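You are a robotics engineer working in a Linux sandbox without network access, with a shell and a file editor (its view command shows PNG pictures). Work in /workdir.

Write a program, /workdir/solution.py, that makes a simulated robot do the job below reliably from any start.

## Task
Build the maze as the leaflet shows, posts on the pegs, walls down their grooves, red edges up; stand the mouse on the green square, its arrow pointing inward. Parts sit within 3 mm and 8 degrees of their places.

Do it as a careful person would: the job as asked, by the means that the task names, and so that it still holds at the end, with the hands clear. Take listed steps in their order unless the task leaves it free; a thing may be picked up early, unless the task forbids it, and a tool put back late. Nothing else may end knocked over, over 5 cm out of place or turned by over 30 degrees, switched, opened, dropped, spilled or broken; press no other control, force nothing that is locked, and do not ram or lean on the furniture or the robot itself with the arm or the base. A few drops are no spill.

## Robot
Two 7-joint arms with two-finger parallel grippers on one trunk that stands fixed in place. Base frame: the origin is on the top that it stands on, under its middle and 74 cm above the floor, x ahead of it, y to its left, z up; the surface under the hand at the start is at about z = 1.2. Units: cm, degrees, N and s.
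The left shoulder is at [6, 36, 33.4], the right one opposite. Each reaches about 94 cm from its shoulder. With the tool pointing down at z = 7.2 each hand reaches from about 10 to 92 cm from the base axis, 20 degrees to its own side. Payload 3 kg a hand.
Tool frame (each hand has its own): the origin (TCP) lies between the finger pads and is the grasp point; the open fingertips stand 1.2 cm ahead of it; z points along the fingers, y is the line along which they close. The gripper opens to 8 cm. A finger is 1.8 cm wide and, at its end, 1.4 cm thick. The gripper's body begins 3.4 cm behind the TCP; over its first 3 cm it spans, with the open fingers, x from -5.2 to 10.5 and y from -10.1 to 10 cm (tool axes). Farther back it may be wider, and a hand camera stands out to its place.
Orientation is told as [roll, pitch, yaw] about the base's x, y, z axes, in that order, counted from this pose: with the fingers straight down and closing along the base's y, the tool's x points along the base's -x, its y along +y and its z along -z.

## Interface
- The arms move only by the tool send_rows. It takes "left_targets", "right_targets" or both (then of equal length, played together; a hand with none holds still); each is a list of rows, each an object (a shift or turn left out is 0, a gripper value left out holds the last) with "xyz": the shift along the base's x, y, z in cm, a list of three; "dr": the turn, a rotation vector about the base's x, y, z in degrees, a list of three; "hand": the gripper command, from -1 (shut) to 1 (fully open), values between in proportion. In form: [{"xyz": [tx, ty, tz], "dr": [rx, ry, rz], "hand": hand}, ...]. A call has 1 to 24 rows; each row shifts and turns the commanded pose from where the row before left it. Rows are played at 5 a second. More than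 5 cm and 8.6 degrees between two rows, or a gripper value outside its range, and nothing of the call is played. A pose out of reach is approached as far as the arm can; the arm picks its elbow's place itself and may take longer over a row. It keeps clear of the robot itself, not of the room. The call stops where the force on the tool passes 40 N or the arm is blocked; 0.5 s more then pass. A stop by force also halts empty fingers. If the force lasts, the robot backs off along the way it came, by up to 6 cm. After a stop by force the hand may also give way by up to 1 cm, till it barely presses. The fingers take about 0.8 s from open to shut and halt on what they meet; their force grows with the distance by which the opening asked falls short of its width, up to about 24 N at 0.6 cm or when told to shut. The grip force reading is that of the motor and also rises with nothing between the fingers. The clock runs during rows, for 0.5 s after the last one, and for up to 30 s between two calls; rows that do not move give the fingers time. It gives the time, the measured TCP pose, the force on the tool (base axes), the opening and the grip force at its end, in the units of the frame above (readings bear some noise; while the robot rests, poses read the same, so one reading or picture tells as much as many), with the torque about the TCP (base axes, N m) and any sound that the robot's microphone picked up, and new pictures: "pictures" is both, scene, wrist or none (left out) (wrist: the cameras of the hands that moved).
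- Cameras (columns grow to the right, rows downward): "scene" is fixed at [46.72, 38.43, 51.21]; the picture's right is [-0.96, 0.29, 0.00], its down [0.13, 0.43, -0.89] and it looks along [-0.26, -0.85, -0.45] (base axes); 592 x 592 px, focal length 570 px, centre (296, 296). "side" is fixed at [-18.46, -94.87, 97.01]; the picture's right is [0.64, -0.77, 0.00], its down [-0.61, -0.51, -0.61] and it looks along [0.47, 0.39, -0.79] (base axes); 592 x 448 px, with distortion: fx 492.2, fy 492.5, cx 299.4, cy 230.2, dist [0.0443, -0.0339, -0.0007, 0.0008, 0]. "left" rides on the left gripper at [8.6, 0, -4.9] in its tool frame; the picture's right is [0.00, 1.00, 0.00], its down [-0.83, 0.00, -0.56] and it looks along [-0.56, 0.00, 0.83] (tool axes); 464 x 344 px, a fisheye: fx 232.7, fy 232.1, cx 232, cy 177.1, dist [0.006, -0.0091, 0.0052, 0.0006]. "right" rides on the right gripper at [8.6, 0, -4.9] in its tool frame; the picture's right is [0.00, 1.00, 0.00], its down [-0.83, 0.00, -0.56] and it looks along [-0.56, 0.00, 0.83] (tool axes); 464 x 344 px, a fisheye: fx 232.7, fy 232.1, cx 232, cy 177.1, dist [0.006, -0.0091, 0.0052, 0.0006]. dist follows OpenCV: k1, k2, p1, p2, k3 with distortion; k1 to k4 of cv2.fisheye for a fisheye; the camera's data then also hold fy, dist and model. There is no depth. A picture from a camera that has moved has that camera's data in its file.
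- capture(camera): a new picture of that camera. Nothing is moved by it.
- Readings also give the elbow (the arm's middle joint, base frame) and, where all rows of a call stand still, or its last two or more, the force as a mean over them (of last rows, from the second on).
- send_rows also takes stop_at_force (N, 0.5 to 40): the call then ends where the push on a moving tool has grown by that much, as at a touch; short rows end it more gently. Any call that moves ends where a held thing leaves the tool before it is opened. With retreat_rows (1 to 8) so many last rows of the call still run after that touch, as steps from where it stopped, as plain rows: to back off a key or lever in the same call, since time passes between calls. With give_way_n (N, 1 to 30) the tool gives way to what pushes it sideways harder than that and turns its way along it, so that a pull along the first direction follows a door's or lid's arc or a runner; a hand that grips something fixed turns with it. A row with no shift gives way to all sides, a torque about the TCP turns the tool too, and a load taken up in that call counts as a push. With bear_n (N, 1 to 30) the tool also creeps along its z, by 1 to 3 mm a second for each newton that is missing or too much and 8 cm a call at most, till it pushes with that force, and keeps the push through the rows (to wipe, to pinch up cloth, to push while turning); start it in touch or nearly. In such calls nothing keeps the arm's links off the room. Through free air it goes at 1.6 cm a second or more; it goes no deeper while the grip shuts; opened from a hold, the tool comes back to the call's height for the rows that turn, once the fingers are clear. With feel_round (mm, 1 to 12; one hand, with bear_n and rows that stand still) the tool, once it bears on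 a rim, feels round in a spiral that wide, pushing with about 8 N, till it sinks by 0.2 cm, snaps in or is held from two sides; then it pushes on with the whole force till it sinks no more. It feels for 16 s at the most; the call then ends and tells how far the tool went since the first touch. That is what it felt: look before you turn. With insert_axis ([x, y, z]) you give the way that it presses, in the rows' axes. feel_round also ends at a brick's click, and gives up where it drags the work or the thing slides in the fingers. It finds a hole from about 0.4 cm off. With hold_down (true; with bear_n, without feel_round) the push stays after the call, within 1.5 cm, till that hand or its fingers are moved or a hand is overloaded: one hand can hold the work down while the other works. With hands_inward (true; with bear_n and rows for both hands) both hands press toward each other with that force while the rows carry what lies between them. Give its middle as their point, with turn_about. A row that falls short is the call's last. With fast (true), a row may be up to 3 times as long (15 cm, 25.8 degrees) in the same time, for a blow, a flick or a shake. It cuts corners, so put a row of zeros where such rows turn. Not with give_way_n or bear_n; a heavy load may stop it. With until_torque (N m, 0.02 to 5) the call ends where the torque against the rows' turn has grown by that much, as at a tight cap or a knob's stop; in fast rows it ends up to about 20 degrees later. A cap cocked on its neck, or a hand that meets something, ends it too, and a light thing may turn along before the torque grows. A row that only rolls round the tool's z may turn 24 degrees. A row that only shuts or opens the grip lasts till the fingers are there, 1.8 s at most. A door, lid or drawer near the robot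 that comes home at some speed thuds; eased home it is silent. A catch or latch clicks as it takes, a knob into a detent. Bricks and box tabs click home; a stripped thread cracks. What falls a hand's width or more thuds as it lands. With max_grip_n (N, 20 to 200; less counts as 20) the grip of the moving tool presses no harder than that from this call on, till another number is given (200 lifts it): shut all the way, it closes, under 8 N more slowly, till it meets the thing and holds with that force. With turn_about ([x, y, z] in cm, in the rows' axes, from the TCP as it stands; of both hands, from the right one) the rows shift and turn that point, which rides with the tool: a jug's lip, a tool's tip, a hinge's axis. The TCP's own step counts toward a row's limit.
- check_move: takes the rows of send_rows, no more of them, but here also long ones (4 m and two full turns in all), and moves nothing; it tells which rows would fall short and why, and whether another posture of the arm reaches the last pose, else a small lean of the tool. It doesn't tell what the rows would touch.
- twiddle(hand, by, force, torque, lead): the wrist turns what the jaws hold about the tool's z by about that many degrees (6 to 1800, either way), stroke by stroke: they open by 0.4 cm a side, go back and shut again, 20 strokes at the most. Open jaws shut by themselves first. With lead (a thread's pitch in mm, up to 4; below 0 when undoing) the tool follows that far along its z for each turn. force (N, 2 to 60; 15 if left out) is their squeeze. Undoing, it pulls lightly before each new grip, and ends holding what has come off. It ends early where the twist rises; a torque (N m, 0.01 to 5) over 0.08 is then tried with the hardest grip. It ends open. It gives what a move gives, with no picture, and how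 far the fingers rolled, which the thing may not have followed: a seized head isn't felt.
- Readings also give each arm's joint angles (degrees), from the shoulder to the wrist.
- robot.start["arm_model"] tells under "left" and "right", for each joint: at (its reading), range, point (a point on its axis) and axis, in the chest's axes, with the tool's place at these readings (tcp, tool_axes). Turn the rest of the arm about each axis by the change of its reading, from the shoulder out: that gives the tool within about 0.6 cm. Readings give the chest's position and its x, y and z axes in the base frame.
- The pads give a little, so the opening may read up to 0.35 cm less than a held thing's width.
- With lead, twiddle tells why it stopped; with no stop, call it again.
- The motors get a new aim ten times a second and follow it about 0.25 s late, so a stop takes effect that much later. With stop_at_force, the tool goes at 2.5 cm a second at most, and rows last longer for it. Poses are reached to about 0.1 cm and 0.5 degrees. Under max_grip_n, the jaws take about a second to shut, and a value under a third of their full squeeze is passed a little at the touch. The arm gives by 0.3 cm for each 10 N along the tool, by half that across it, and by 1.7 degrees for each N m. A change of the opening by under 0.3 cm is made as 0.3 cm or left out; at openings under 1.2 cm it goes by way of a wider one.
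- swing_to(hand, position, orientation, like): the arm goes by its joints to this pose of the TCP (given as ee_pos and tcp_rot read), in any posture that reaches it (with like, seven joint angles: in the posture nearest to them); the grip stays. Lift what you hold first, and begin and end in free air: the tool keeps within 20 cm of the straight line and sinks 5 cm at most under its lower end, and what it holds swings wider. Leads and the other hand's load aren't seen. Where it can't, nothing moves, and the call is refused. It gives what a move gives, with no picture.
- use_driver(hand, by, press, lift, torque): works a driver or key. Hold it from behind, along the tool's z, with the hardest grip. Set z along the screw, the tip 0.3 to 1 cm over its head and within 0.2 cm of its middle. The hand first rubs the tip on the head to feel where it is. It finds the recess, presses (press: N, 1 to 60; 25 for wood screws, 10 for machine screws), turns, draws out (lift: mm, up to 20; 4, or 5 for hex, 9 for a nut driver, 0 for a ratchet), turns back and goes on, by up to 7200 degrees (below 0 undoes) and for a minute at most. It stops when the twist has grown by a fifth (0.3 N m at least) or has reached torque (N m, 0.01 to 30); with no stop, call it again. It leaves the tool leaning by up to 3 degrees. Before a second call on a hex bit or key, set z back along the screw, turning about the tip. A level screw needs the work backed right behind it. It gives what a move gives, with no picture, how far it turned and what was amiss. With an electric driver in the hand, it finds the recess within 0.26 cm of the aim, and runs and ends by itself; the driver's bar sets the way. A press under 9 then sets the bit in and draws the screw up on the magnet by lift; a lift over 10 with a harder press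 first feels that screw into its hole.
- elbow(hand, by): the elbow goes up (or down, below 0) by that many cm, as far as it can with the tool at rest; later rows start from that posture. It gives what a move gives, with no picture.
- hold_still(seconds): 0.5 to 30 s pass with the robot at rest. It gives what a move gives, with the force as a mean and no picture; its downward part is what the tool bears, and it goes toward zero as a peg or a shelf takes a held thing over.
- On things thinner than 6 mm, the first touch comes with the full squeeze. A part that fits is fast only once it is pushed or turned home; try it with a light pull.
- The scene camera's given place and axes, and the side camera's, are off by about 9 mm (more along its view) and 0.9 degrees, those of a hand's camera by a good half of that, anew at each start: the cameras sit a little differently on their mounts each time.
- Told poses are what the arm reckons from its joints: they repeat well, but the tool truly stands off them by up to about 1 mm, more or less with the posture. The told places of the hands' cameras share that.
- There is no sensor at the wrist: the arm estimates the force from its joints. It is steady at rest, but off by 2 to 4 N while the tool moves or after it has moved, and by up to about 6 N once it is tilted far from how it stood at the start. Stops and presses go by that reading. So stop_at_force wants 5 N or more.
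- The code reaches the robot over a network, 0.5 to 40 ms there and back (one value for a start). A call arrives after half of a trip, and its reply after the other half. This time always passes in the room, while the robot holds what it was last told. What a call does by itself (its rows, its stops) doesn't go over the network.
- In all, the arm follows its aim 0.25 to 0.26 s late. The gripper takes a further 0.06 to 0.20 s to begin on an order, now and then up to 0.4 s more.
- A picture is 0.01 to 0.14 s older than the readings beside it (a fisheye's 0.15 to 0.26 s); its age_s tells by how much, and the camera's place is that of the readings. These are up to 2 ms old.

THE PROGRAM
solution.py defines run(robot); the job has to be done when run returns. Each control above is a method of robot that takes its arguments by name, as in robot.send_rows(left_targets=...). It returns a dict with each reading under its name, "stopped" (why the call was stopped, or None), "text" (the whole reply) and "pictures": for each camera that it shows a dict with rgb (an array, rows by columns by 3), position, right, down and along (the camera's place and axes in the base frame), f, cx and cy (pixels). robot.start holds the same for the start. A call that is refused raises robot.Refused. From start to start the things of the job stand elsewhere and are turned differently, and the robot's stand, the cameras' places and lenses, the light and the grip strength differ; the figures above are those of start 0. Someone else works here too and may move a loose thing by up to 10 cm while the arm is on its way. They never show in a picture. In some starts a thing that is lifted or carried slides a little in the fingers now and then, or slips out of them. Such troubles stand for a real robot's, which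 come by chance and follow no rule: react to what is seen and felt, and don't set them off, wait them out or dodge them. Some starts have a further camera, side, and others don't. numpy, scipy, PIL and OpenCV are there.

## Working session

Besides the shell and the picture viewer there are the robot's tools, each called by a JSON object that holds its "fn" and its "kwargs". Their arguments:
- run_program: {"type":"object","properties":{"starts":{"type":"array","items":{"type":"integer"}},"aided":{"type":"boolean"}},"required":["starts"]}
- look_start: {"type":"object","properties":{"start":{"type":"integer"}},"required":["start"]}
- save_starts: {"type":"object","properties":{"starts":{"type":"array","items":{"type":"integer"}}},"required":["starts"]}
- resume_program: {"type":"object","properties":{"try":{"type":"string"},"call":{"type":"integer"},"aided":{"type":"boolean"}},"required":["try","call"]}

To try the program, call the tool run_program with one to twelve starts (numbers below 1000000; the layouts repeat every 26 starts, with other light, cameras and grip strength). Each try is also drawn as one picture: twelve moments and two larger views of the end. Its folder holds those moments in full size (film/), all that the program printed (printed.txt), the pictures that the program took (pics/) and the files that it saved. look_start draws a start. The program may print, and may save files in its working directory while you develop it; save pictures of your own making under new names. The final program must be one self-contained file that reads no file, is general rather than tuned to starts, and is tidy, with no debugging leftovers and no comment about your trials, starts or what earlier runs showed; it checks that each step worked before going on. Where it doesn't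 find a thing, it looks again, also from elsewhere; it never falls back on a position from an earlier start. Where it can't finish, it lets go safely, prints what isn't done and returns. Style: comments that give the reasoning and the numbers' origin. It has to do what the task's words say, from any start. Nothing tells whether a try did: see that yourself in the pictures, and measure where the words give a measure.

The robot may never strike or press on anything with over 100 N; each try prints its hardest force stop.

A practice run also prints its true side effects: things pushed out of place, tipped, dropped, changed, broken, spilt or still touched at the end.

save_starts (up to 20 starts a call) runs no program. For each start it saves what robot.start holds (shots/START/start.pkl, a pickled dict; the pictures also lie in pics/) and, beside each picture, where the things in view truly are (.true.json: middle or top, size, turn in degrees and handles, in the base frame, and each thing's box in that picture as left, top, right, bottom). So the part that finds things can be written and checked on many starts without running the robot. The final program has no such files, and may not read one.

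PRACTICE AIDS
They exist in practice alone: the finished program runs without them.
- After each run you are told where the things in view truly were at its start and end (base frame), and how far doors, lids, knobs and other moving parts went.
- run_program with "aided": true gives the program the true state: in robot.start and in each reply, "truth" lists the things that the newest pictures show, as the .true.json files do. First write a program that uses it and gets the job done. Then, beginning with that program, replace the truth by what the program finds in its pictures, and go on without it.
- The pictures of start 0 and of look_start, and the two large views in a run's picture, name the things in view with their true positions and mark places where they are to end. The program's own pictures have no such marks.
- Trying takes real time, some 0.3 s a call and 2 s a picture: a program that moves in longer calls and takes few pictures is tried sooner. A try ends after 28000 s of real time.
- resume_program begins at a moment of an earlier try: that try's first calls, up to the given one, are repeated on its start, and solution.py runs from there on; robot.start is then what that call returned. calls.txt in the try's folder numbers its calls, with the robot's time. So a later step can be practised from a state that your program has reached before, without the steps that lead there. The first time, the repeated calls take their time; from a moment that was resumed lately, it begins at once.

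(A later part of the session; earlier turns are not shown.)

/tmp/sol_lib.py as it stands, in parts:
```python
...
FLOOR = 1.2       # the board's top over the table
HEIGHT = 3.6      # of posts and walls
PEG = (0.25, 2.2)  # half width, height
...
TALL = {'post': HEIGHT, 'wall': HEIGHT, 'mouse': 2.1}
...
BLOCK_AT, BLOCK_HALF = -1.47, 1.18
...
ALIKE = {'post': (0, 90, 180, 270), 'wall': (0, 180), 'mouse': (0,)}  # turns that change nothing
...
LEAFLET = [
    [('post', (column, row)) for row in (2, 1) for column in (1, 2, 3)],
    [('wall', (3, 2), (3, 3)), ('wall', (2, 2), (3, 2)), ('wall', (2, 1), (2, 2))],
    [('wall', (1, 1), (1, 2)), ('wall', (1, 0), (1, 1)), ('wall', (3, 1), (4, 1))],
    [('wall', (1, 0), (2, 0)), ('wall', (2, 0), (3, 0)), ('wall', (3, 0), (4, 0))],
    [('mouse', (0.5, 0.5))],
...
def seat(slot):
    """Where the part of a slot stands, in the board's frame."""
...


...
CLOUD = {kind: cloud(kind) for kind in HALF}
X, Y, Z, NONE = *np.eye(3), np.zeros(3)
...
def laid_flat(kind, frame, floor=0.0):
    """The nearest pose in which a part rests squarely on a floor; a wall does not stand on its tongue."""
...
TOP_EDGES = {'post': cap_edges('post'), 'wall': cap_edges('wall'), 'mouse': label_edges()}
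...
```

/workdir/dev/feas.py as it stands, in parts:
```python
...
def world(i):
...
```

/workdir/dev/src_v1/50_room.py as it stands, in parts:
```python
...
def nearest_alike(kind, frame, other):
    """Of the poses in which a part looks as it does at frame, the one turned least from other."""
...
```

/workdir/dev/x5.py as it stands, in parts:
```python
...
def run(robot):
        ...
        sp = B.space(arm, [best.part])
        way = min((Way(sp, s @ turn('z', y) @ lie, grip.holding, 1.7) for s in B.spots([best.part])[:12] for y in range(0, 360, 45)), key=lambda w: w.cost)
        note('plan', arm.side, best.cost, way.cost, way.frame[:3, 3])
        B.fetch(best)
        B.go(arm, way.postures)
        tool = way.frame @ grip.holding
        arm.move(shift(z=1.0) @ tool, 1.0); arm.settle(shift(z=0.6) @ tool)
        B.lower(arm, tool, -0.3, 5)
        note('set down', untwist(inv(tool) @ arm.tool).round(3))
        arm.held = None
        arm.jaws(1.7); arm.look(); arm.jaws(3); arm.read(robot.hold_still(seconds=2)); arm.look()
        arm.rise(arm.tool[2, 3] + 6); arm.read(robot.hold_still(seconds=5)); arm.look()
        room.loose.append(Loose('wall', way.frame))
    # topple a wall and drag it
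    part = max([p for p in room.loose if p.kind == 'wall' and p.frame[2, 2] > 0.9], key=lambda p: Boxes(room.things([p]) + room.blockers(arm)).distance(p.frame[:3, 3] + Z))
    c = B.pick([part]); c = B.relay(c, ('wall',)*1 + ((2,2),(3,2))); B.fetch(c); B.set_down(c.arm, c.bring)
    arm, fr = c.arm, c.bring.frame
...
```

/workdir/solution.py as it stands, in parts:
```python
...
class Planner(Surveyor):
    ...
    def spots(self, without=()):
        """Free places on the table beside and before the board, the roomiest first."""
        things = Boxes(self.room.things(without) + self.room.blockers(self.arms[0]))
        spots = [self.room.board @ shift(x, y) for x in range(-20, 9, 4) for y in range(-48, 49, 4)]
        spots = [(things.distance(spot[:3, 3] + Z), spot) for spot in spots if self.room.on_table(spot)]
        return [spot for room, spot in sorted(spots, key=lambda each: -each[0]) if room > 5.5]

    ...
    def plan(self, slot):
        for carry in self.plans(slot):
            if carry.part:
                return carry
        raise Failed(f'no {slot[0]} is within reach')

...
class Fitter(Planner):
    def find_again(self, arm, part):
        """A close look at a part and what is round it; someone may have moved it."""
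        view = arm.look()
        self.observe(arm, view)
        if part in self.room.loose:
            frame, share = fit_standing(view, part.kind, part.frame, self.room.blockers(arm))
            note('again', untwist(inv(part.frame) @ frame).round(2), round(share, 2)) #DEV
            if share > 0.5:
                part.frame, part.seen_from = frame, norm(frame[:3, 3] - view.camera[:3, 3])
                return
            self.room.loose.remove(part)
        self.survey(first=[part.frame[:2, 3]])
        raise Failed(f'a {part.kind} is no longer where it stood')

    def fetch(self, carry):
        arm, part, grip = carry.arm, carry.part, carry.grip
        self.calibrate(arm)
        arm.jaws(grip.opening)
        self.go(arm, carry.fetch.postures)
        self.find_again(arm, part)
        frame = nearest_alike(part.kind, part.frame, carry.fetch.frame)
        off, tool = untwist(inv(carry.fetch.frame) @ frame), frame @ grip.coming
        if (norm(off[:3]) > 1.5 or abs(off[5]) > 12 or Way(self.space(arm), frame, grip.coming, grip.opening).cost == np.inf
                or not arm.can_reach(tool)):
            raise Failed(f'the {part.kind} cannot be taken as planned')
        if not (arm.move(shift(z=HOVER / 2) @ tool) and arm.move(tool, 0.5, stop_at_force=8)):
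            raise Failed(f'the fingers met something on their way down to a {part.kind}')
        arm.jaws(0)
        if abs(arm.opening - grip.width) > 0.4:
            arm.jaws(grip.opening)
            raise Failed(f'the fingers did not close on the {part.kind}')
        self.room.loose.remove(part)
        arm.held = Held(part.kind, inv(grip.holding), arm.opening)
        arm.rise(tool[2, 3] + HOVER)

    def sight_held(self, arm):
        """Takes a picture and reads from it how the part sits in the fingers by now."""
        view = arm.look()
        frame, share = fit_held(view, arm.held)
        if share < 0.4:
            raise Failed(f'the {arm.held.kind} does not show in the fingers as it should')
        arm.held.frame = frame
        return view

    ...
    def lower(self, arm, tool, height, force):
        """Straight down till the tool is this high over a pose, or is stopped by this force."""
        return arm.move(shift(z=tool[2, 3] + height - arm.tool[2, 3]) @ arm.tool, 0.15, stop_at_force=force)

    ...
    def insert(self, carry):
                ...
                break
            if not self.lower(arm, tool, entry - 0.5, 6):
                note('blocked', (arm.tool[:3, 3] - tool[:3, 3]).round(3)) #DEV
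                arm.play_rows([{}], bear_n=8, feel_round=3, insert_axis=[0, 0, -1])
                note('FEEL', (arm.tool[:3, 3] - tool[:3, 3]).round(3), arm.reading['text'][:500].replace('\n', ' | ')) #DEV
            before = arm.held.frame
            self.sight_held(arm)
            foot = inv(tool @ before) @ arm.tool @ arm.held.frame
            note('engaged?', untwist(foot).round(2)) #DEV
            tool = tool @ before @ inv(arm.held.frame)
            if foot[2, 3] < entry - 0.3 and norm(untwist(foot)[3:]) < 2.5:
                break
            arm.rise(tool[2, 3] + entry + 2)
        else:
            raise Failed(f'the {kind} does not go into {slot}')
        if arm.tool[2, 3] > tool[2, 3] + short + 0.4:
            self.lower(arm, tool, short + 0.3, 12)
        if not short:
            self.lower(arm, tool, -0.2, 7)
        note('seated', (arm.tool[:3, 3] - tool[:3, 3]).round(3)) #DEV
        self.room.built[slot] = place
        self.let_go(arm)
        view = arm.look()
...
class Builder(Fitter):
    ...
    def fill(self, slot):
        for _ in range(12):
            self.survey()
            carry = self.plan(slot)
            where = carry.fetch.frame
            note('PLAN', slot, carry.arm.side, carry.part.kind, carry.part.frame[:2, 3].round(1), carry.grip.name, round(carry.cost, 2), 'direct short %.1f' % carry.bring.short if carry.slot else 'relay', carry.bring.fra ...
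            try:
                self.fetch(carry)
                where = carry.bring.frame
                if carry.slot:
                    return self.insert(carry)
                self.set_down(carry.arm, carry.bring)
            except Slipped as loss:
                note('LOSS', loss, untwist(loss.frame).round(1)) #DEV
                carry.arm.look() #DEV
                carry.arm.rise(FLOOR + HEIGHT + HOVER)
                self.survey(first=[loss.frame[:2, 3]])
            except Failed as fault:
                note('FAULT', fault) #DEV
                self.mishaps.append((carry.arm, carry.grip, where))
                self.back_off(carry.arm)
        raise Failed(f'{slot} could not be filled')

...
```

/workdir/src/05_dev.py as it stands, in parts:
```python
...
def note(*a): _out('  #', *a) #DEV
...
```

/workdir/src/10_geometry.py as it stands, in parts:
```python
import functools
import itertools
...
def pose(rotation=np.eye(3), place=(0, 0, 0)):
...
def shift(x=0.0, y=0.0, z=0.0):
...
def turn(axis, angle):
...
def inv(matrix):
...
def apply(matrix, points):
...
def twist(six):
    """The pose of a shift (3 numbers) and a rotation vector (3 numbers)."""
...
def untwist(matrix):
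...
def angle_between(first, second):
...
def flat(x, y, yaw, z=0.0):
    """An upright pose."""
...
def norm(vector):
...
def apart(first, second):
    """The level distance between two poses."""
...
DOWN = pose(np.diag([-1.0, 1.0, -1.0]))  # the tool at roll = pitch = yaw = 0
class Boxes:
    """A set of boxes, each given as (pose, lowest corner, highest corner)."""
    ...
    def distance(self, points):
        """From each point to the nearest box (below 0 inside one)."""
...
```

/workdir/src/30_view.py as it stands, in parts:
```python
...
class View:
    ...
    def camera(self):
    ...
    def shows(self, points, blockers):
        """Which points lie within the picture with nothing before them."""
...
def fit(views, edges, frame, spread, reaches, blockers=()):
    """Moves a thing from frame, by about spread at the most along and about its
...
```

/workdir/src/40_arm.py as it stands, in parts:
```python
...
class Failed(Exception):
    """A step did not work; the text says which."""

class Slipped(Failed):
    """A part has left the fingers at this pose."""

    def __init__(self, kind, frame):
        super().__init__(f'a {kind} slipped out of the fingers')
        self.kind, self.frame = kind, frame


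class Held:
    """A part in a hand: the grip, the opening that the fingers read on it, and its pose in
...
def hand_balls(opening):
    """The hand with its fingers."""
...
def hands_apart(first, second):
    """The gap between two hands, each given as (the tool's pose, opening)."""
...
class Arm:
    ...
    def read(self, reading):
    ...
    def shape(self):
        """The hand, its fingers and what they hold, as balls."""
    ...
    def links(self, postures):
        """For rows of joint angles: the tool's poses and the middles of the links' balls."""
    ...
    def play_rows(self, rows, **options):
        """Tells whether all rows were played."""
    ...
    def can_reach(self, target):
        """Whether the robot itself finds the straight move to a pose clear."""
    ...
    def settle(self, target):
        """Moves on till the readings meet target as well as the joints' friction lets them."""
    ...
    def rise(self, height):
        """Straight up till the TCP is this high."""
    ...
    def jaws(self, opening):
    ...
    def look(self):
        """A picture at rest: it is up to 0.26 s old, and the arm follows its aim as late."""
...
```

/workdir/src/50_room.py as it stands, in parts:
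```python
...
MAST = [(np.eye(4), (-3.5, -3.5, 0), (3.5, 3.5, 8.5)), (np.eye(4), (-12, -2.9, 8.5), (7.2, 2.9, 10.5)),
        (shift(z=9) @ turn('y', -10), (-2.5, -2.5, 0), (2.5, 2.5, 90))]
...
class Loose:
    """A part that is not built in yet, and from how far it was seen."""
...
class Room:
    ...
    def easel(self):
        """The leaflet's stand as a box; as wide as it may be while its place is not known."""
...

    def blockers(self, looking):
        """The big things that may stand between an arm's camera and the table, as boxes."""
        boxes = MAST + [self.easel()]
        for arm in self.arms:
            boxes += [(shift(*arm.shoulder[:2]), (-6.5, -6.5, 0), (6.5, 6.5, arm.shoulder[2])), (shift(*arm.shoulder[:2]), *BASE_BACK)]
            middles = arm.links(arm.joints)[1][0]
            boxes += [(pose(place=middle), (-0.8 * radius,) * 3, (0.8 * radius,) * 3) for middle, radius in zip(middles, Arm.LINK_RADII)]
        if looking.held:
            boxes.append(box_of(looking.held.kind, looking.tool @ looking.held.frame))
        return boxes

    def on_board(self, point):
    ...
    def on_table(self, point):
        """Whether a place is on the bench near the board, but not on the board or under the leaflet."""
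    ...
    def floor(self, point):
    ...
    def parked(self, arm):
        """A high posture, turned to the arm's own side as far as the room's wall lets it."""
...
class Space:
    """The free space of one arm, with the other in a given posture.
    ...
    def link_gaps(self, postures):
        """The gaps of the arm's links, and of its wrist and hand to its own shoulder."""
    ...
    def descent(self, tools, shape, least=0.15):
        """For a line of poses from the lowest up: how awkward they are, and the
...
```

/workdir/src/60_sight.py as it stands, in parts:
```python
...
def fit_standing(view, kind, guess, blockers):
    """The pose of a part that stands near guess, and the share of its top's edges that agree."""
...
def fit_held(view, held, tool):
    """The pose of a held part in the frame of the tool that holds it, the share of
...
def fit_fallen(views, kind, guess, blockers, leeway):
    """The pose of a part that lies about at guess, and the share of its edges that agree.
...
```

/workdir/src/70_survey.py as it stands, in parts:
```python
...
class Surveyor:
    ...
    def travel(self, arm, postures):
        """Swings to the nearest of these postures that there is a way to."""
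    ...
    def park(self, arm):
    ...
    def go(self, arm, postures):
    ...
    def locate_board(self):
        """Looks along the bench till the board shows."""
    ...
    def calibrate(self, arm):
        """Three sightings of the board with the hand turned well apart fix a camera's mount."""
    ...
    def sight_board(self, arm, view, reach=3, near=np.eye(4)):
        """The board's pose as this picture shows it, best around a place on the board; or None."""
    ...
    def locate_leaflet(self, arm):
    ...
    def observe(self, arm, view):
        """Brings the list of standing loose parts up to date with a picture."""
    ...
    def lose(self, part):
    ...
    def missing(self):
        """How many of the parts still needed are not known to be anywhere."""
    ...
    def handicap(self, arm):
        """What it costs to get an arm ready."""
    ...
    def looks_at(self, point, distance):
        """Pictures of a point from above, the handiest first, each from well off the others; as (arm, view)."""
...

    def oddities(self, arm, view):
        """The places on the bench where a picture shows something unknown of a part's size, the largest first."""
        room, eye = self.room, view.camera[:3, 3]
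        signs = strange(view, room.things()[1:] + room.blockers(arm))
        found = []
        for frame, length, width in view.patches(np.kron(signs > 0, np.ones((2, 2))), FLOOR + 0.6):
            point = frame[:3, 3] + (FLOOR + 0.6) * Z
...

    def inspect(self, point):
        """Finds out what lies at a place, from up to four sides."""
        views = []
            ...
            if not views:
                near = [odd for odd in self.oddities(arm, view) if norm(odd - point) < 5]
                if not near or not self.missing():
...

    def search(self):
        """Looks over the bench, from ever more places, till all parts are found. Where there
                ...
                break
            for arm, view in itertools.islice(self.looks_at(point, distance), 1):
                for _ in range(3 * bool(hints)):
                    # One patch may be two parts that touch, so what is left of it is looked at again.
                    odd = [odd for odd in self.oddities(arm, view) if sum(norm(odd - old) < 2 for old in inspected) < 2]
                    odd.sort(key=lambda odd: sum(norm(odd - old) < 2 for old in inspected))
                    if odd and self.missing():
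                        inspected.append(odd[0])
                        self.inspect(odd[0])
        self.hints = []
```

```bash
cd /workdir && python - <<'E'
s=open('src/70_survey.py').read()
s=s.replace('''    def oddities(self, arm, view):''','''    def oddities(self, view, blockers):''')
s=s.replace("room.things()[1:] + room.blockers(arm))\n        found = []","room.things()[1:] + blockers)\n        found = []")
s=s.replace("for odd in self.oddities(arm, view) if norm(odd - point) < 5]","for odd in self.oddities(view, self.room.blockers(arm)) if norm(odd - point) < 5]")
a=s.index("            for arm, view in itertools.islice(self.looks_at(point, distance), 1):")
s=s[:a]+'''            for arm, view in itertools.islice(self.looks_at(point, distance), 1):
                if hints:
                    self.follow_up(view, self.room.blockers(arm), inspected)
        self.hints = []

    def follow_up(self, view, blockers, inspected):
        """Inspects a picture's oddities, each twice at the most: one patch may be two parts that touch."""
        def visits(point):
            return sum(norm(point - old) < 2 for old in inspected)

        for _ in range(3):
            point = min(self.oddities(view, blockers), key=visits, default=None) if self.missing() else None
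            if point is not None and visits(point) < 2:
                inspected.append(point)
                self.inspect(point)
'''
open('src/70_survey.py','w').write(s)
E
cat > src/80_plan.py <<'E'


# ---------------------------------------------------------------------------
# Grips
# ---------------------------------------------------------------------------

HOVER = 6.5  # over a grip's pose: a held part's foot then passes 1.7 cm over the rim
SLACK = 0.7  # how much wider than a part the fingers open to let it go


def tip_depth(tilt, roll=0):
    """How far the lowest corner of a pad lies under the TCP."""
    return 1.2 * np.cos(np.radians(tilt)) + 0.9 * abs(np.sin(np.radians(tilt))) + abs(roll) / 20


class Grip:
    """How a hand holds a part. The TCP is at base in the part's frame, whose y is the line on
    which the fingers close; the hand is tilted about that line (above 0 the camera goes up).
    Where nothing else reaches, it may come rolled and skewed; the closing pads then turn
    the part to suit them. up is the way out, in the part's frame."""

    def __init__(self, kind, base, tilt=0, roll=0, skew=0, cost=0, up=Z):
        self.kind, self.base, self.up, self.upright = kind, base, up, base[2, 2] > 0.99
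        self.holding = base @ turn('y', tilt) @ DOWN
        coming = base @ turn('z', skew) @ turn('x', roll) @ turn('y', tilt) @ DOWN
        self.width = np.ptp(self.between(self.holding, (0,), 0))
        # The fingers pass the part with 0.5 cm to spare, all the way down.
        passed = self.between(coming, np.arange(0, HEIGHT, 0.6), 0.25)
        self.coming, self.opening = coming @ shift(y=(passed.min() + passed.max()) / 2), np.ptp(passed) + 1.0
        self.cost = cost + abs(tilt) / 30 + abs(roll) / 15 + abs(skew) / 20
        self.name = (base[:3, 3].round(1).tolist(), base[:3, 1].round().tolist(), round(tilt), round(roll), round(skew)) #DEV

    def between(self, tool, heights, margin):
        """Where along the closing line the part lies in the fingers' way."""
        x, y, z = np.vstack([apply(inv(pose(place=height * self.up) @ tool), CLOUD[self.kind]) for height in heights]).T
        return y[(np.abs(x) < 0.9 + margin) & (z < 1.2 + margin)]


def upright_grip(kind, offset, tilt, roll=0, skew=0):
    """The pads cover the upper half of a post or wall; a little less where the box on the hand's back comes low."""
    return Grip(kind, shift(offset, 0, 2.8 + max(tilt - 40, 0) / 100), tilt, roll, skew, abs(offset) / 3)


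def mouse_grips(tilt, roll=0, skew=0):
    """By its block from before and behind, by its wheels, or from nose to tail."""
    return [Grip('mouse', flat(x, 0, side + flip, clear + tip_depth(tilt, roll)), tilt, roll, skew, cost) for flip in (0, 180)
            for x, clear, side, cost in ((BLOCK_AT, 0.9, 90, 0), (BLOCK_AT, 0.5, 0, 0.3), (0, 0.17, 90, 1.5))]


def by_cost(grips):
    return sorted((grip for grip in grips if grip.opening <= 8), key=lambda grip: grip.cost)


@functools.cache
def fine_grips(kind):
    """Those that are exact enough to build with."""
    tilts = (0, 12, -10, 24)
    if kind == 'mouse':
        return by_cost(grip for tilt in tilts for grip in mouse_grips(tilt))
    if kind == 'post':
        return by_cost(upright_grip(kind, 0, tilt) for tilt in tilts)
    # A wall right before an arm's base can be put in only from the side, held by its very end.
    sideways = [(3, 36), (3.6, 48), (3.9, 60)]
    return by_cost(upright_grip(kind, *each) for each in list(itertools.product((0, 1.8, -1.8, 3), tilts)) + sideways)


@functools.cache
def rough_grips(kind):
    """All those that will do to move an upright part to a handier place."""
    dice, tilts = np.random.default_rng(0), (0, 12, -10, 24, -22, 36, 48, 60)
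    if kind == 'mouse':
        return by_cost(grip for each in itertools.product(tilts, (0, 12, -12), (0, 18, -18)) for grip in mouse_grips(*each))
    offsets, skew = ((0, 1.8, -1.8, 3, -3, 3.9, -3.9, 4.4, -4.4), 60) if kind == 'wall' else ((0,), 35)
    return by_cost([upright_grip(kind, offset, tilt) for offset in offsets[:7] for tilt in tilts]
                   + [upright_grip(kind, dice.choice(offsets), dice.choice(tilts + (60, 60, -26)), dice.choice((0, dice.uniform(-26, 26))),
                                   dice.uniform(-skew, skew)) for _ in range(250 * len(offsets))])


def fallen_grips(kind, frame):
    """Grips for a post or wall that lies anyhow: across each of its axes that is about level, as deep as may be."""
    up, grips = frame[2, :3], []
    for axis, sign in itertools.product((X, Y, Z)[kind == 'wall':], (1, -1)):
        if abs(axis @ up) > 0.75:
            continue
        along = np.cross(sign * axis, up) / norm(np.cross(axis, up))
        level = pose(np.array([along, sign * axis, np.cross(along, sign * axis)]).T, HEIGHT / 2 * Z)
        x, _, z = apply(inv(level), CLOUD[kind]).T
        slope = np.degrees(np.arcsin(sign * axis @ up))
        rolls = (0, 14, -14) if abs(slope) < 8 else (0, -slope / 2, -slope)
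        for share, tilt, roll, depth in itertools.product((0, 0.55, -0.55, 0.8, -0.8), (0, 20, -16, 36), rolls, (2, 1.4, 0.83, 0.6)):
            offset = share * x.max()
            height = z[np.abs(x - offset) < 0.6].max() - depth + tip_depth(tilt)
            grips.append(Grip(kind, level @ shift(offset, 0, height), tilt, roll, 0, 2 + 2.5 * max(1.4 - depth, 0) + abs(share), up))
    return by_cost(grips)


@functools.lru_cache(500)
def taking_grips(given):
    """The upright grips by which the other hand can take over a part that one holds by the given grip, best first."""
    found = []
    offsets = (1.8, -1.8, 3, -3, 0) if given.kind == 'wall' else (0,)
    for offset, tilt, angle in itertools.product(offsets, (0, 15, 30, -12), ALIKE[given.kind]):
        # 0.3 cm higher than for building, which leaves the other fingers room on a post.
        grip = Grip(given.kind, turn('z', angle) @ shift(offset, 0, 3.1), tilt, cost=abs(offset) / 3)
        moments = ([((given.holding, given.width), (shift(z=back) @ grip.holding, grip.opening + 1)) for back in (0, 1.5, 4, 8)]
                   + [((given.holding @ shift(z=-back), given.width + SLACK), (grip.holding, grip.width)) for back in (0, 1.5, 4, 8)])
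        gap = np.inf
        for moment in moments:
            gap = min(gap, hands_apart(*moment)) if gap > 0.2 else 0
        if gap > 0.2:
            found.append((grip.cost + 2 * max(1 - gap, 0), grip))
    return [grip for _, grip in sorted(found, key=lambda each: each[0])]


# ---------------------------------------------------------------------------
# Choosing a part, an arm and a grip
# ---------------------------------------------------------------------------

class Way:
    """A way straight down for a hand that stands at tool in a part's frame. Of the part's
    like poses it takes the one that suits the arm best; it may have to end short of it."""

    def __init__(self, space, frame, tool, opening, turns=(0,), shorts=(0,)):
        self.arm, self.cost, self.frame, self.postures, self.short = space.arm, np.inf, frame, [], 0
        for short, angle in itertools.product(shorts, turns):
            if short < self.cost:
                turned = frame @ turn('z', angle)
                cost, postures = space.descent([shift(z=height) @ turned @ tool for height in (short, HOVER / 2, HOVER)], hand_balls(opening))
                if cost + short < self.cost:
                    self.cost, self.frame, self.postures, self.short = cost + short, turned, postures, short
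        self.end = shift(z=self.short) @ self.frame @ tool


class Move:
    """What is done next with a part. The hand goes down the way fetch. With a grip it takes the part,
    to a slot if there is a way bring; without one it drags the part by the shift drag."""

    def __init__(self, cost=np.inf, part=None, fetch=None, grip=None, bring=None, drag=None):
        self.cost, self.part, self.fetch, self.grip, self.bring, self.drag = cost, part, fetch, grip, bring, drag


class Planner(Surveyor):

    def way_to_part(self, space, part, grip):
        return Way(space, part.frame, grip.coming, grip.opening, ALIKE[part.kind] if part.upright else (0,))

    def way_to_slot(self, space, slot, tool, width):
        # A wall that is well in its grooves may be let go early; it slides down by itself.
        return Way(space, self.room.board @ seat(slot), tool, width + SLACK, ALIKE[slot[0]], (0, 0.8, 1.4, 2.0) if slot[0] == 'wall' else (0,))

    def direct(self, slot, parts, without=(), known=None):
        """The cheapest move of one of these parts straight into a slot. The ways to the slot are kept in known."""
        best, known = Move(), {} if known is None else known
        parts = [part for part in parts if part.upright and part.kind == slot[0]]
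        for arm in sorted(self.arms, key=self.handicap):
            space = self.space(arm, without)
            for grip in fine_grips(slot[0]):
                cost = self.handicap(arm) + grip.cost
                if cost >= best.cost or not parts:
                    break
                if (arm, grip) not in known:
                    known[arm, grip] = self.way_to_slot(space, slot, grip.holding, grip.width)
                bring = known[arm, grip]
                for part in parts:
                    if cost + bring.cost < best.cost:
                        fetch = self.way_to_part(space, part, grip)
                        if cost + bring.cost + fetch.cost < best.cost:
                            best = Move(cost + bring.cost + fetch.cost, part, fetch, grip, bring)
        return best

    def pick(self, parts, without=()):
        """The cheapest way to take up one of these parts at all."""
        best = Move()
        for part in parts:
            grips = rough_grips(part.kind) if part.upright else fallen_grips(part.kind, part.frame)
            for arm in self.arms:
                space = self.space(arm, without)
                for grip in grips:
                    cost = self.handicap(arm) + grip.cost
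                    if cost >= best.cost:
                        break
                    fetch = self.way_to_part(space, part, grip)
                    cost += fetch.cost
                    if cost < best.cost and not grip.upright and not taking_grips(grip):
                        cost += 4  # it will have to be laid down and taken again
                    if cost < best.cost:
                        best = Move(cost, part, fetch, grip)
        return best

    def touch(self, part, point, drag=NONE):
        """The cheapest way to set the shut fingers on a part at a point of its top, and to shift them from there."""
        best = Move()
        for arm, tilt, yaw in itertools.product(self.arms, (0, 20, 40), range(0, 360, 30)):
            cost, tool = self.handicap(arm) + tilt / 20, shift(z=tip_depth(tilt)) @ turn('y', tilt) @ DOWN
            if cost < best.cost:
                space = self.space(arm, [part])
                ways = [Way(space, flat(*(point + share * drag)[:2], yaw, point[2]), tool, 0) for share in np.linspace(0, 1, 1 + int(norm(drag)))]
                cost += max(way.cost for way in ways)
                if cost < best.cost:
                    best = Move(cost, part, ways[0], drag=drag)
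        return best

    def dragging(self, part):
        """A drag that gets a part out of a tight place: to where it can be taken, or else to where it has more room."""
        room, options = self.room, []
        around = Boxes(room.things([part])[1:] + room.blockers(self.arms[0]))
        bodies = Boxes(MAST + [room.easel()] + [(shift(*arm.shoulder[:2]), (-7, -7, 0), (7, 7, 30)) for arm in self.arms])
        points = apply(part.frame, CLOUD[part.kind][::5])
        for length, heading in itertools.product((1.5, 3, 5, 8, 12), np.radians(np.arange(0, 360, 22.5))):
            drag = length * np.array([np.cos(heading), np.sin(heading), 0])
            gaps = [around.distance(points + share * drag).min() for share in np.linspace(0, 1, 2 + int(2 * length))]
            end = part.middle + drag
            if min(gaps) > min(gaps[0], 0.2) - 0.1 and (room.on_board(end) == room.on_board(part.middle)) and (room.on_board(end) or room.on_table(end)):
                options.append((length / 10 - min(gaps[-1], 4) - min(bodies.distance(end), 15) / 3, drag))
        near = points[norm(points[:, :2] - part.middle[:2]) < 0.9]
        top, best = np.r_[part.middle[:2], near[:, 2].max()], Move()
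        for cost, drag in sorted(options, key=lambda option: option[0])[:8]:
            move = self.touch(part, top, drag)
            if move.part:
                there = Loose(part.kind, laid_flat(part.kind, pose(place=drag) @ part.frame, room.floor(top)))
                move.cost += cost + min(self.pick([there], [part]).cost, 30)
                best = min(best, move, key=lambda each: each.cost)
        return best

    def moves(self, slot):
        """Moves toward filling a slot, in the order of preference; some may be impossible."""
        room = self.room
        parts = [part for part in room.loose if part.kind == slot[0]]
        others = [part for part in room.loose if part.kind != slot[0]]
        # What has fallen on the board is easiest to get at before more walls stand,
        # and a wall in the open side would fence in what is right before it.
        front = slot[0] == 'wall' and slot[1][1] == slot[2][1] == 0
        strays = [part for part in room.loose if room.on_board(part.middle) or front and apart(part.frame, room.board @ seat(slot)) < 8]
        yield self.direct(slot, [part for part in strays if room.on_board(part.middle)], strays)
        yield self.pick(strays)
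        yield from (self.dragging(part) for part in strays if not part.upright)
        yield self.direct(slot, parts)
        yield self.pick(parts)
        # Parts of other kinds may stand in the way.
        hemmed = self.pick(parts, others).part
        for other in sorted(others, key=lambda other: apart(other.frame, hemmed.frame))[:3] if hemmed else ():
            yield self.pick([other])
        yield from map(self.dragging, parts)

    def order(self, step):
        """A step's slots, those nearest to an arm's base first: the hand has least room there."""
        return sorted(step, key=lambda slot: min(apart(self.room.board @ seat(slot), pose(place=arm.shoulder)) for arm in self.arms))

    # -- where a held part can go --

    def spots(self):
        """Free places on the table beside and before the board, the roomiest first."""
        things = Boxes(self.room.things() + self.room.blockers(self.arms[0])[:-1])
        spots = [self.room.board @ shift(x, y) for x in range(-20, 9, 4) for y in range(-48, 49, 4)]
        spots = [(things.distance(spot[:3, 3] + Z), spot) for spot in spots if self.room.on_table(spot[:3, 3])]
        return [spot for room, spot in sorted(spots, key=lambda each: -each[0]) if room > 5.5]

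    def staging(self, arm, rest, slot):
        """The way down to a free spot for the held part, resting at rest; or None. A part
        for the slot should be able to go into it from there."""
        held, space, known, options = arm.held, self.space(arm), {}, []
        for spot in self.spots():
            for yaw in range(0, 360, 45):
                way = Way(space, spot @ turn('z', yaw) @ rest, inv(held.frame), held.width + SLACK)
                if way.cost < np.inf:
                    part = Loose(held.kind, way.frame)
                    onward = self.direct(slot, [part], known=known).cost if part.upright and held.kind == slot[0] else 0
                    options.append((way.cost + min(onward, 100), way))
            if sum(cost < 100 for cost, _ in options) > 20 or len(options) > 200:
                break
        return min(options, key=lambda option: option[0])[1] if options else None

    def meeting(self, giver):
        """Where the other hand can take over the giver's part: its grip, and the postures
        of the giver and of the taker at STAND_OFF; or None."""
        taker, holding, best = self.other(giver), inv(giver.held.frame), (np.inf, None)
        give_space, take_space = self.space(giver), self.space(taker)
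        dice = np.random.default_rng(len(self.room.mishaps))
        for rank, grip in enumerate(taking_grips(giver.held.grip)[:8]):
            # Both hands point down as well as they can, each from its own side.
            ahead, across = grip.holding[:3, 2] + holding[:3, 2], grip.holding[:3, 2] - holding[:3, 2]
            level = Rotation.align_vectors([np.sign(giver.shoulder[1]) * Y, -Z], [across, ahead + 0.01], [np.inf, 1])[0]
            for _ in range(60):
                middle, askew = dice.uniform((26, -32, 15), (46, 32, 27)), dice.normal(0, (15, 15, 35))
                frame = twist(np.r_[middle, askew]) @ pose(level.as_matrix()) @ shift(z=-HEIGHT / 2)
                # A part that fell from here would be harder to get off the board than off the table.
                cost = rank / 4 + middle[2] / 10 + self.room.on_board(middle) + max(2 * (frame @ holding)[2, 2] + 1, 0)
                give_cost, gives = give_space.descent([frame @ holding @ shift(z=-back) for back in (STAND_OFF, STAND_OFF / 2, 0)], giver.shape(), 5)
                if cost + give_cost < best[0]:
                    line = [frame @ shift(z=back) @ grip.holding for back in (0, STAND_OFF / 2, STAND_OFF)]
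                    take_cost, takes = take_space.descent(line, hand_balls(grip.opening), 5)
                    if cost + give_cost + take_cost < best[0]:
                        takes = takes[Space(self.room, taker, gives[0]).link_gaps(takes) > STAND_OFF / 3]
                        if len(takes):
                            best = cost + give_cost + take_cost, (grip, gives[:1], takes)
        note('meeting cost', best[0]) #DEV
        return best[1]
E
sed -i 's/^SLACK = 0.7 .*/&\nSTAND_OFF = 15.0  # how far from the part a hand begins and ends a handover/' src/80_plan.py
cat > src/90_work.py <<'E'


# ---------------------------------------------------------------------------
# Taking parts up and putting them in
# ---------------------------------------------------------------------------

ENTRY = {'post': PEG[1], 'wall': HEIGHT, 'mouse': 0.0}  # how high a part's foot is where it meets its peg or grooves
PROBES = [(0, 0), (0, 0), (0, 0.1), (0, -0.1), (0.1, 0), (-0.1, 0)]  # a tongue has about this much play in its groove


class Fitter(Planner):

    def __init__(self, robot):
        super().__init__(robot)
        self.heading = None  # (arm, the tool's pose that it is on its way to)

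    def head_for(self, way):
        self.heading = way.arm, way.end
        self.go(way.arm, way.postures)

    def lower(self, arm, tool, height, force):
        """Straight down till the tool is this high over a pose, or is stopped by this force."""
        return arm.move(shift(z=tool[2, 3] + height - arm.tool[2, 3]) @ arm.tool, 0.15, stop_at_force=force)

    def let_go(self, arm, frame):
        """Releases the held part, which is then at frame."""
        held, arm.held = arm.held, None
        part = Loose(held.kind, frame)
        self.room.loose.append(part)
        arm.jaws(held.width + SLACK)
        arm.rise(arm.tool[2, 3] + HOVER - 1)
        return part

    # -- taking up --

    def find_again(self, arm, part):
        """A close look at a part and what is round it; someone may have moved it."""
        view = arm.look()
        self.observe(arm, view)
        if part in self.room.loose:
            blockers = self.room.blockers(arm) + self.room.things([part])[1:]
            frame, share = (fit_standing(view, part.kind, part.frame, self.room.blockers(arm)) if part.standing else
                            fit_fallen([view], part.kind, part.frame, blockers, 0.1))
            note('again', untwist(inv(part.frame) @ frame).round(2), round(share, 2)) #DEV
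            if share > (0.5 if part.standing else 0.3):
                part.frame, part.seen_from = frame, norm(frame[:3, 3] - view.camera[:3, 3])
                return
            self.lose(part)
        raise Failed(f'a {part.kind} is no longer where it was')

    def fetch(self, move):
        arm, part, grip = move.fetch.arm, move.part, move.grip
        self.calibrate(arm)
        arm.jaws(grip.opening)
        self.head_for(move.fetch)
        self.find_again(arm, part)
        frame = nearest_alike(part.kind, part.frame, move.fetch.frame)
        tool = frame @ grip.coming
        if apart(frame, move.fetch.frame) > 1.5 or angle_between(frame, move.fetch.frame) > 12:
            raise Failed(f'the {part.kind} has been moved')
        if self.space(arm).descent([tool, shift(z=HOVER / 2) @ tool], hand_balls(grip.opening), 0.05)[0] == np.inf or not arm.can_reach(tool):
            raise Failed(f'the {part.kind} cannot be taken as planned')
        # The fingertips may just touch the floor beside a flat part.
        if not arm.move(shift(z=HOVER / 2) @ tool) or not arm.move(tool, 0.5, stop_at_force=8) and arm.tool[2, 3] > tool[2, 3] + 0.25:
            raise Failed(f'the fingers met something on their way down to a {part.kind}')
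        arm.jaws(0)
        if abs(arm.opening - grip.width) > 0.4:
            arm.jaws(grip.opening)
            raise Failed(f'the fingers did not close on the {part.kind}')
        self.room.loose.remove(part)
        arm.held = Held(grip, arm.opening)
        arm.rise(max(tool[2, 3] + HOVER, FLOOR + HEIGHT + 1.5 + tool[2, 3] - apply(frame, CLOUD[part.kind])[:, 2].min()))

    def sight_held(self, arm, view):
        """Reads from a picture how a part sits in an arm's fingers by now; tells whether it shows."""
        held = arm.held
        frame, share, slid = fit_held(view, held, arm.tool)
        if share > 0.35:
            held.frame = frame
            held.expected = frame if slid else held.expected
        return share > 0.35

    # -- putting in --

    def aim(self, arm, place, height, short):
        """Brings the held part to this height over a place on the board; returns the tool's pose that seats it.

        Part and board are measured in one picture, so the errors of arm and camera cancel."""
        for _ in range(3):
            view = arm.look()
            if not self.sight_held(arm, view):
                raise Failed(f'the {arm.held.kind} does not show in the fingers as it should')
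            board = self.sight_board(arm, view, near=place)
            tool = (self.room.board if board is None else board) @ place @ inv(arm.held.frame)
            steady = apart(tool, arm.tool) < 0.4 and angle_between(tool, arm.tool) < 2.5
            line = [shift(z=each) @ tool for each in (short, HOVER / 2)]
            if not steady and self.space(arm).descent(line, hand_balls(arm.held.width + SLACK), 0)[0] == np.inf:
                self.heading = None
                raise Failed(f'the {arm.held.kind} has slid too far in the fingers')
            arm.move(shift(z=height + 1.2 * (not steady)) @ tool)
            if steady:
                return tool
        raise Failed(f'the {arm.held.kind} does not keep still')

    def engage(self, arm, place, short):
        """Gets the held post on its peg or wall into its grooves; returns the tool's pose that seats it."""
        kind, entry = arm.held.kind, ENTRY[arm.held.kind]
        for probe in PROBES:
            tool = self.aim(arm, place, entry + 0.5, short)
            if not arm.can_reach(shift(z=short) @ tool):
                raise Failed(f'the hand cannot bring the {kind} down')
            arm.settle(shift(z=entry + 0.3) @ tool @ arm.held.frame @ shift(*probe) @ inv(arm.held.frame))
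            if kind == 'mouse':
                return tool
            # Feeling round presses with 8 N, which would swivel a wall that is held off its middle.
            if not self.lower(arm, tool, entry - 0.5, 6) and abs(arm.held.grip.base[0, 3]) < 0.5:
                note('blocked', (arm.tool[:3, 3] - tool[:3, 3]).round(3)) #DEV
                arm.play_rows([{}], bear_n=8, feel_round=3, insert_axis=[0, 0, -1])
                note('FEEL', (arm.tool[:3, 3] - tool[:3, 3]).round(3)) #DEV
            seated = tool @ arm.held.frame
            self.sight_held(arm, arm.look())
            off = untwist(inv(seated) @ arm.tool @ arm.held.frame)
            note('engaged?', off.round(2)) #DEV
            if off[2] < entry - 0.3 and norm(off[3:]) < 2.5:
                return seated @ inv(arm.held.frame)
            arm.rise(arm.tool[2, 3] + 2.5)
        raise Failed(f'the {kind} does not go in')

    def insert(self, way, slot):
        arm, place = way.arm, inv(self.room.board) @ way.frame
        self.head_for(way)
        tool = self.engage(arm, place, way.short)
        if arm.tool[2, 3] > tool[2, 3] + way.short + 0.4:
            self.lower(arm, tool, way.short + 0.3, 12)
        if not way.short:
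            self.lower(arm, tool, -0.2, 7)
        note('seated', (arm.tool[:3, 3] - tool[:3, 3]).round(3)) #DEV
        self.confirm(arm, self.let_go(arm, self.room.board @ place), slot)

    def confirm(self, arm, part, slot):
        """Measures how a released part sits in its slot. It counts as built with 0.05 cm and
        3 degrees to spare on the task's limits; otherwise it stays a loose part."""
        view = arm.look()
        place = nearest_alike(part.kind, seat(slot), inv(self.room.board) @ part.frame)
        board = self.sight_board(arm, view, near=place)
        there = (self.room.board if board is None else board) @ place
        # Pegs and grooves leave a part free only to sit high, and a wall also to slant.
        spread, heights = (((0.4, 0.4, 0.02, 0.1, 0.1, 5), (0,)) if part.kind == 'mouse' else
                           ((0.08, 0.05, 0.4, 1, 3, 1.5), (0, 0.6, 1.2, 1.8, 2.4, 3.0, 3.6)))
        results = [fit([view], TOP_EDGES[part.kind], there @ shift(z=height), spread, (6, 4, 3, 2, 2)) for height in heights]
        frame, share = max(results, key=lambda result: result[1])
        off = untwist(inv(there) @ frame)
        note('result', slot, off.round(2), round(share, 2)) #DEV
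        if share < 0.45:
            self.lose(part)
        elif norm(off[:3]) < 0.25 and norm(off[3:]) < 5:
            self.room.loose.remove(part)
            self.room.built.append(slot)
        else:
            part.frame = self.room.board @ place @ twist(off)

    def touch_down(self, way, force):
        """Sets the shut fingers on a part."""
        way.arm.jaws(0)
        self.head_for(way)
        if not way.arm.move(shift(z=0.8) @ way.end, 1.0, stop_at_force=8):
            raise Failed('the fingers met something on their way down')
        self.lower(way.arm, way.end, -0.6, force)

    def press_home(self, part, slot):
        """Looks how a part sits in its slot, and presses on it where it is highest."""
        part.presses += 1
        reach = 2.5 * (part.kind == 'wall' and abs(part.frame[2, 0]) > 0.02) * np.sign(part.frame[2, 0])
        top = apply(part.frame, (reach, 0, TALL[part.kind]))
        way = self.touch(part, np.r_[top[:2], max(top[2], FLOOR + HEIGHT + 0.2)]).fetch
        if way:
            if part.kind != 'mouse' and top[2] > FLOOR + HEIGHT + 0.15:
                self.touch_down(way, 8)
                self.lower(way.arm, way.end, FLOOR + HEIGHT - top[2] - 0.3, 15)
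                way.arm.rise(way.end[2, 3] + HOVER - 2)
            else:
                self.head_for(way)
            self.confirm(way.arm, part, slot)

    # -- putting right --

    def drag(self, move):
        """Draws a part along under the fingertips. 0.1 cm past the touch they press with about 3 N more."""
        arm, part = move.fetch.arm, move.part
        self.touch_down(move.fetch, 6)
        self.lose(part)
        arm.move(pose(place=move.drag - 0.1 * Z) @ arm.tool, 0.4, stop_at_force=15)

    def set_down(self, way):
        arm = way.arm
        self.head_for(way)
        view = arm.look()
        self.sight_held(arm, view)
        self.observe(arm, view)
        if Boxes(self.room.things()).distance(apply(way.frame, CLOUD[arm.held.kind][::5])).min() < 0.5:
            raise Failed('the spot is no longer free')
        tool = way.frame @ inv(arm.held.frame)
        arm.move(shift(z=1.5) @ tool, 1.0, stop_at_force=8)
        self.lower(arm, tool, -0.3, 5)
        note('set down', (arm.tool[:3, 3] - tool[:3, 3]).round(3)) #DEV
        self.let_go(arm, way.frame)

    def hand_over(self, giver, grip, gives, takes):
        """The other hand takes the giver's part by its top."""
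        taker = self.other(giver)
        self.heading = giver, giver.links(gives)[0][0]
        taker.jaws(grip.opening + 1)
        self.go(giver, gives)
        self.travel(taker, takes)
        try:
            for back in (6, 3):
                tool = giver.tool @ giver.held.frame @ shift(z=back) @ grip.holding
                if not taker.can_reach(tool) or not taker.move(tool, 1.5, stop_at_force=8):
                    raise Failed('the hands cannot meet')
                view = taker.look()
                giver.read(taker.reading)
                self.sight_held(giver, view)
            tool = giver.tool @ giver.held.frame @ grip.holding
            if hands_apart((giver.tool, giver.opening), (tool, taker.opening)) < 0 or not taker.move(tool, 0.5, stop_at_force=8):
                raise Failed('the hands are in each other\'s way')
            taker.jaws(0)
            if abs(taker.opening - grip.width) > 0.4:
                taker.jaws(grip.opening + 1)
                raise Failed(f'the other hand did not close on the {grip.kind}')
            width, giver.held, taker.held = giver.held.width, None, Held(grip, taker.opening)
            giver.jaws(width + SLACK)
        finally:
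            leaving = giver if taker.held else taker
            leaving.move(leaving.tool @ shift(z=-STAND_OFF), 1.5)

    def put_away(self, arm, slot):
        """Gets a held part a step nearer to standing upright on a free spot."""
        held = arm.held
        way = self.staging(arm, np.eye(4), slot) if held.frame[2, 2] < -0.4 else None
        if not way and held.offers < 3 and held.kind != 'mouse':
            held.offers += 1
            self.calibrate(self.other(arm))
            meeting = self.meeting(arm)
            if meeting:
                return self.hand_over(arm, *meeting)
        way = way or self.staging(arm, laid_flat(held.kind, inv(held.grip.base) @ held.grip.holding @ held.frame), slot)
        if not way:
            raise Failed(f'there is no free spot for the {held.kind}')
        self.set_down(way)


# ---------------------------------------------------------------------------
# The job
# ---------------------------------------------------------------------------

class Builder(Fitter):

    def clear_hands(self):
        """Up into free air, wherever a step has left them."""
        for arm in self.arms:
            arm.rise(FLOOR + HEIGHT + 4.5)

    def step(self, slot):
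        """Does the next thing that filling a slot calls for."""
        room = self.room
        self.heading = None
        self.clear_hands()
        for arm in self.arms:
            if arm.held:
                note('PUT AWAY', arm.side, arm.held.kind) #DEV
                return self.put_away(arm, slot)
        if self.hints:
            return self.search()
        for part in room.loose:
            if part.kind == slot[0] and part.frame[2, 2] > 0.95 and apart(part.frame, room.board @ seat(slot)) < 0.5 and part.presses < 2:
                return self.press_home(part, slot)
        move = next((move for move in self.moves(slot) if move.part), None)
        if move is None:
            # Nothing seems possible: look again, and give what went wrong before another chance.
            note('NO PLAN', [(part.kind, part.middle.round(1)) for part in room.loose]) #DEV
            room.mishaps.clear()
            for part in [part for part in room.loose if part.kind == slot[0]]:
                self.lose(part)
            self.hints.append(room.board[:3, 3])
            raise Stuck(f'no {slot[0]} is within reach')
        note('PLAN', slot, move.fetch.arm.side, move.part.kind, move.part.middle.round(1), move.grip.name if move.grip else ('DRAG', move.drag), round(move.cost, 2), 'direct short %.1f' % move.bring.short if move.bring else 'relay') #DEV
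        if move.grip is None:
            return self.drag(move)
        self.fetch(move)
        if move.bring:
            self.insert(move.bring, slot)

    def fill(self, slot):
        dead_ends = 0
        for _ in range(40):
            try:
                self.step(slot)
            except Slipped as loss:
                note('LOSS', loss, untwist(loss.frame).round(1)) #DEV
                self.hints.append(loss.frame[:3, 3])
            except Stuck:
                dead_ends += 1
                if dead_ends > 2:
                    raise
            except Failed as fault:
                note('FAULT', fault) #DEV
                if self.heading:
                    self.room.mishaps.append(self.heading)
            if slot in self.room.built:
                return
        raise Failed(f'the {slot[0]} would not go in')

    def build(self):
        arm = self.locate_board()
        self.calibrate(arm)
        self.locate_leaflet(arm)
        self.search()
        for step in LEAFLET:
            for slot in self.order(step):
                self.fill(slot)

    def retire(self):
        """Leaves the hands empty and clear."""
        for arm in self.arms:
            with contextlib.suppress(Failed):
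                if arm.held:
                    arm.move(shift(z=-arm.tool[2, 3]) @ arm.tool, 0.5, stop_at_force=6)
                    self.let_go(arm, arm.tool @ arm.held.frame)
                self.clear_hands()
                self.park(arm)


def run(robot):
    builder = Builder(robot)
    try:
        builder.build()
    except Failed as fault:
        undone = [slot for step in LEAFLET for slot in step if slot not in builder.room.built]
        print(f'Not finished: {fault}. Still to be put in:', ', '.join(f'{kind} at {places}' for kind, *places in undone))
    builder.retire()
E
python - <<'E'
s=open('/workdir/src/10_geometry.py').read()
s=s.replace("import functools","import contextlib\nimport functools")
open('/workdir/src/10_geometry.py','w').write(s)
s=open('/workdir/src/40_arm.py').read()
s=s.replace('''class Slipped(Failed):''','''class Stuck(Failed):
    """No step is possible with what is known."""


class Slipped(Failed):''')
open('/workdir/src/40_arm.py','w').write(s)
s=open('/workdir/src/50_room.py').read()
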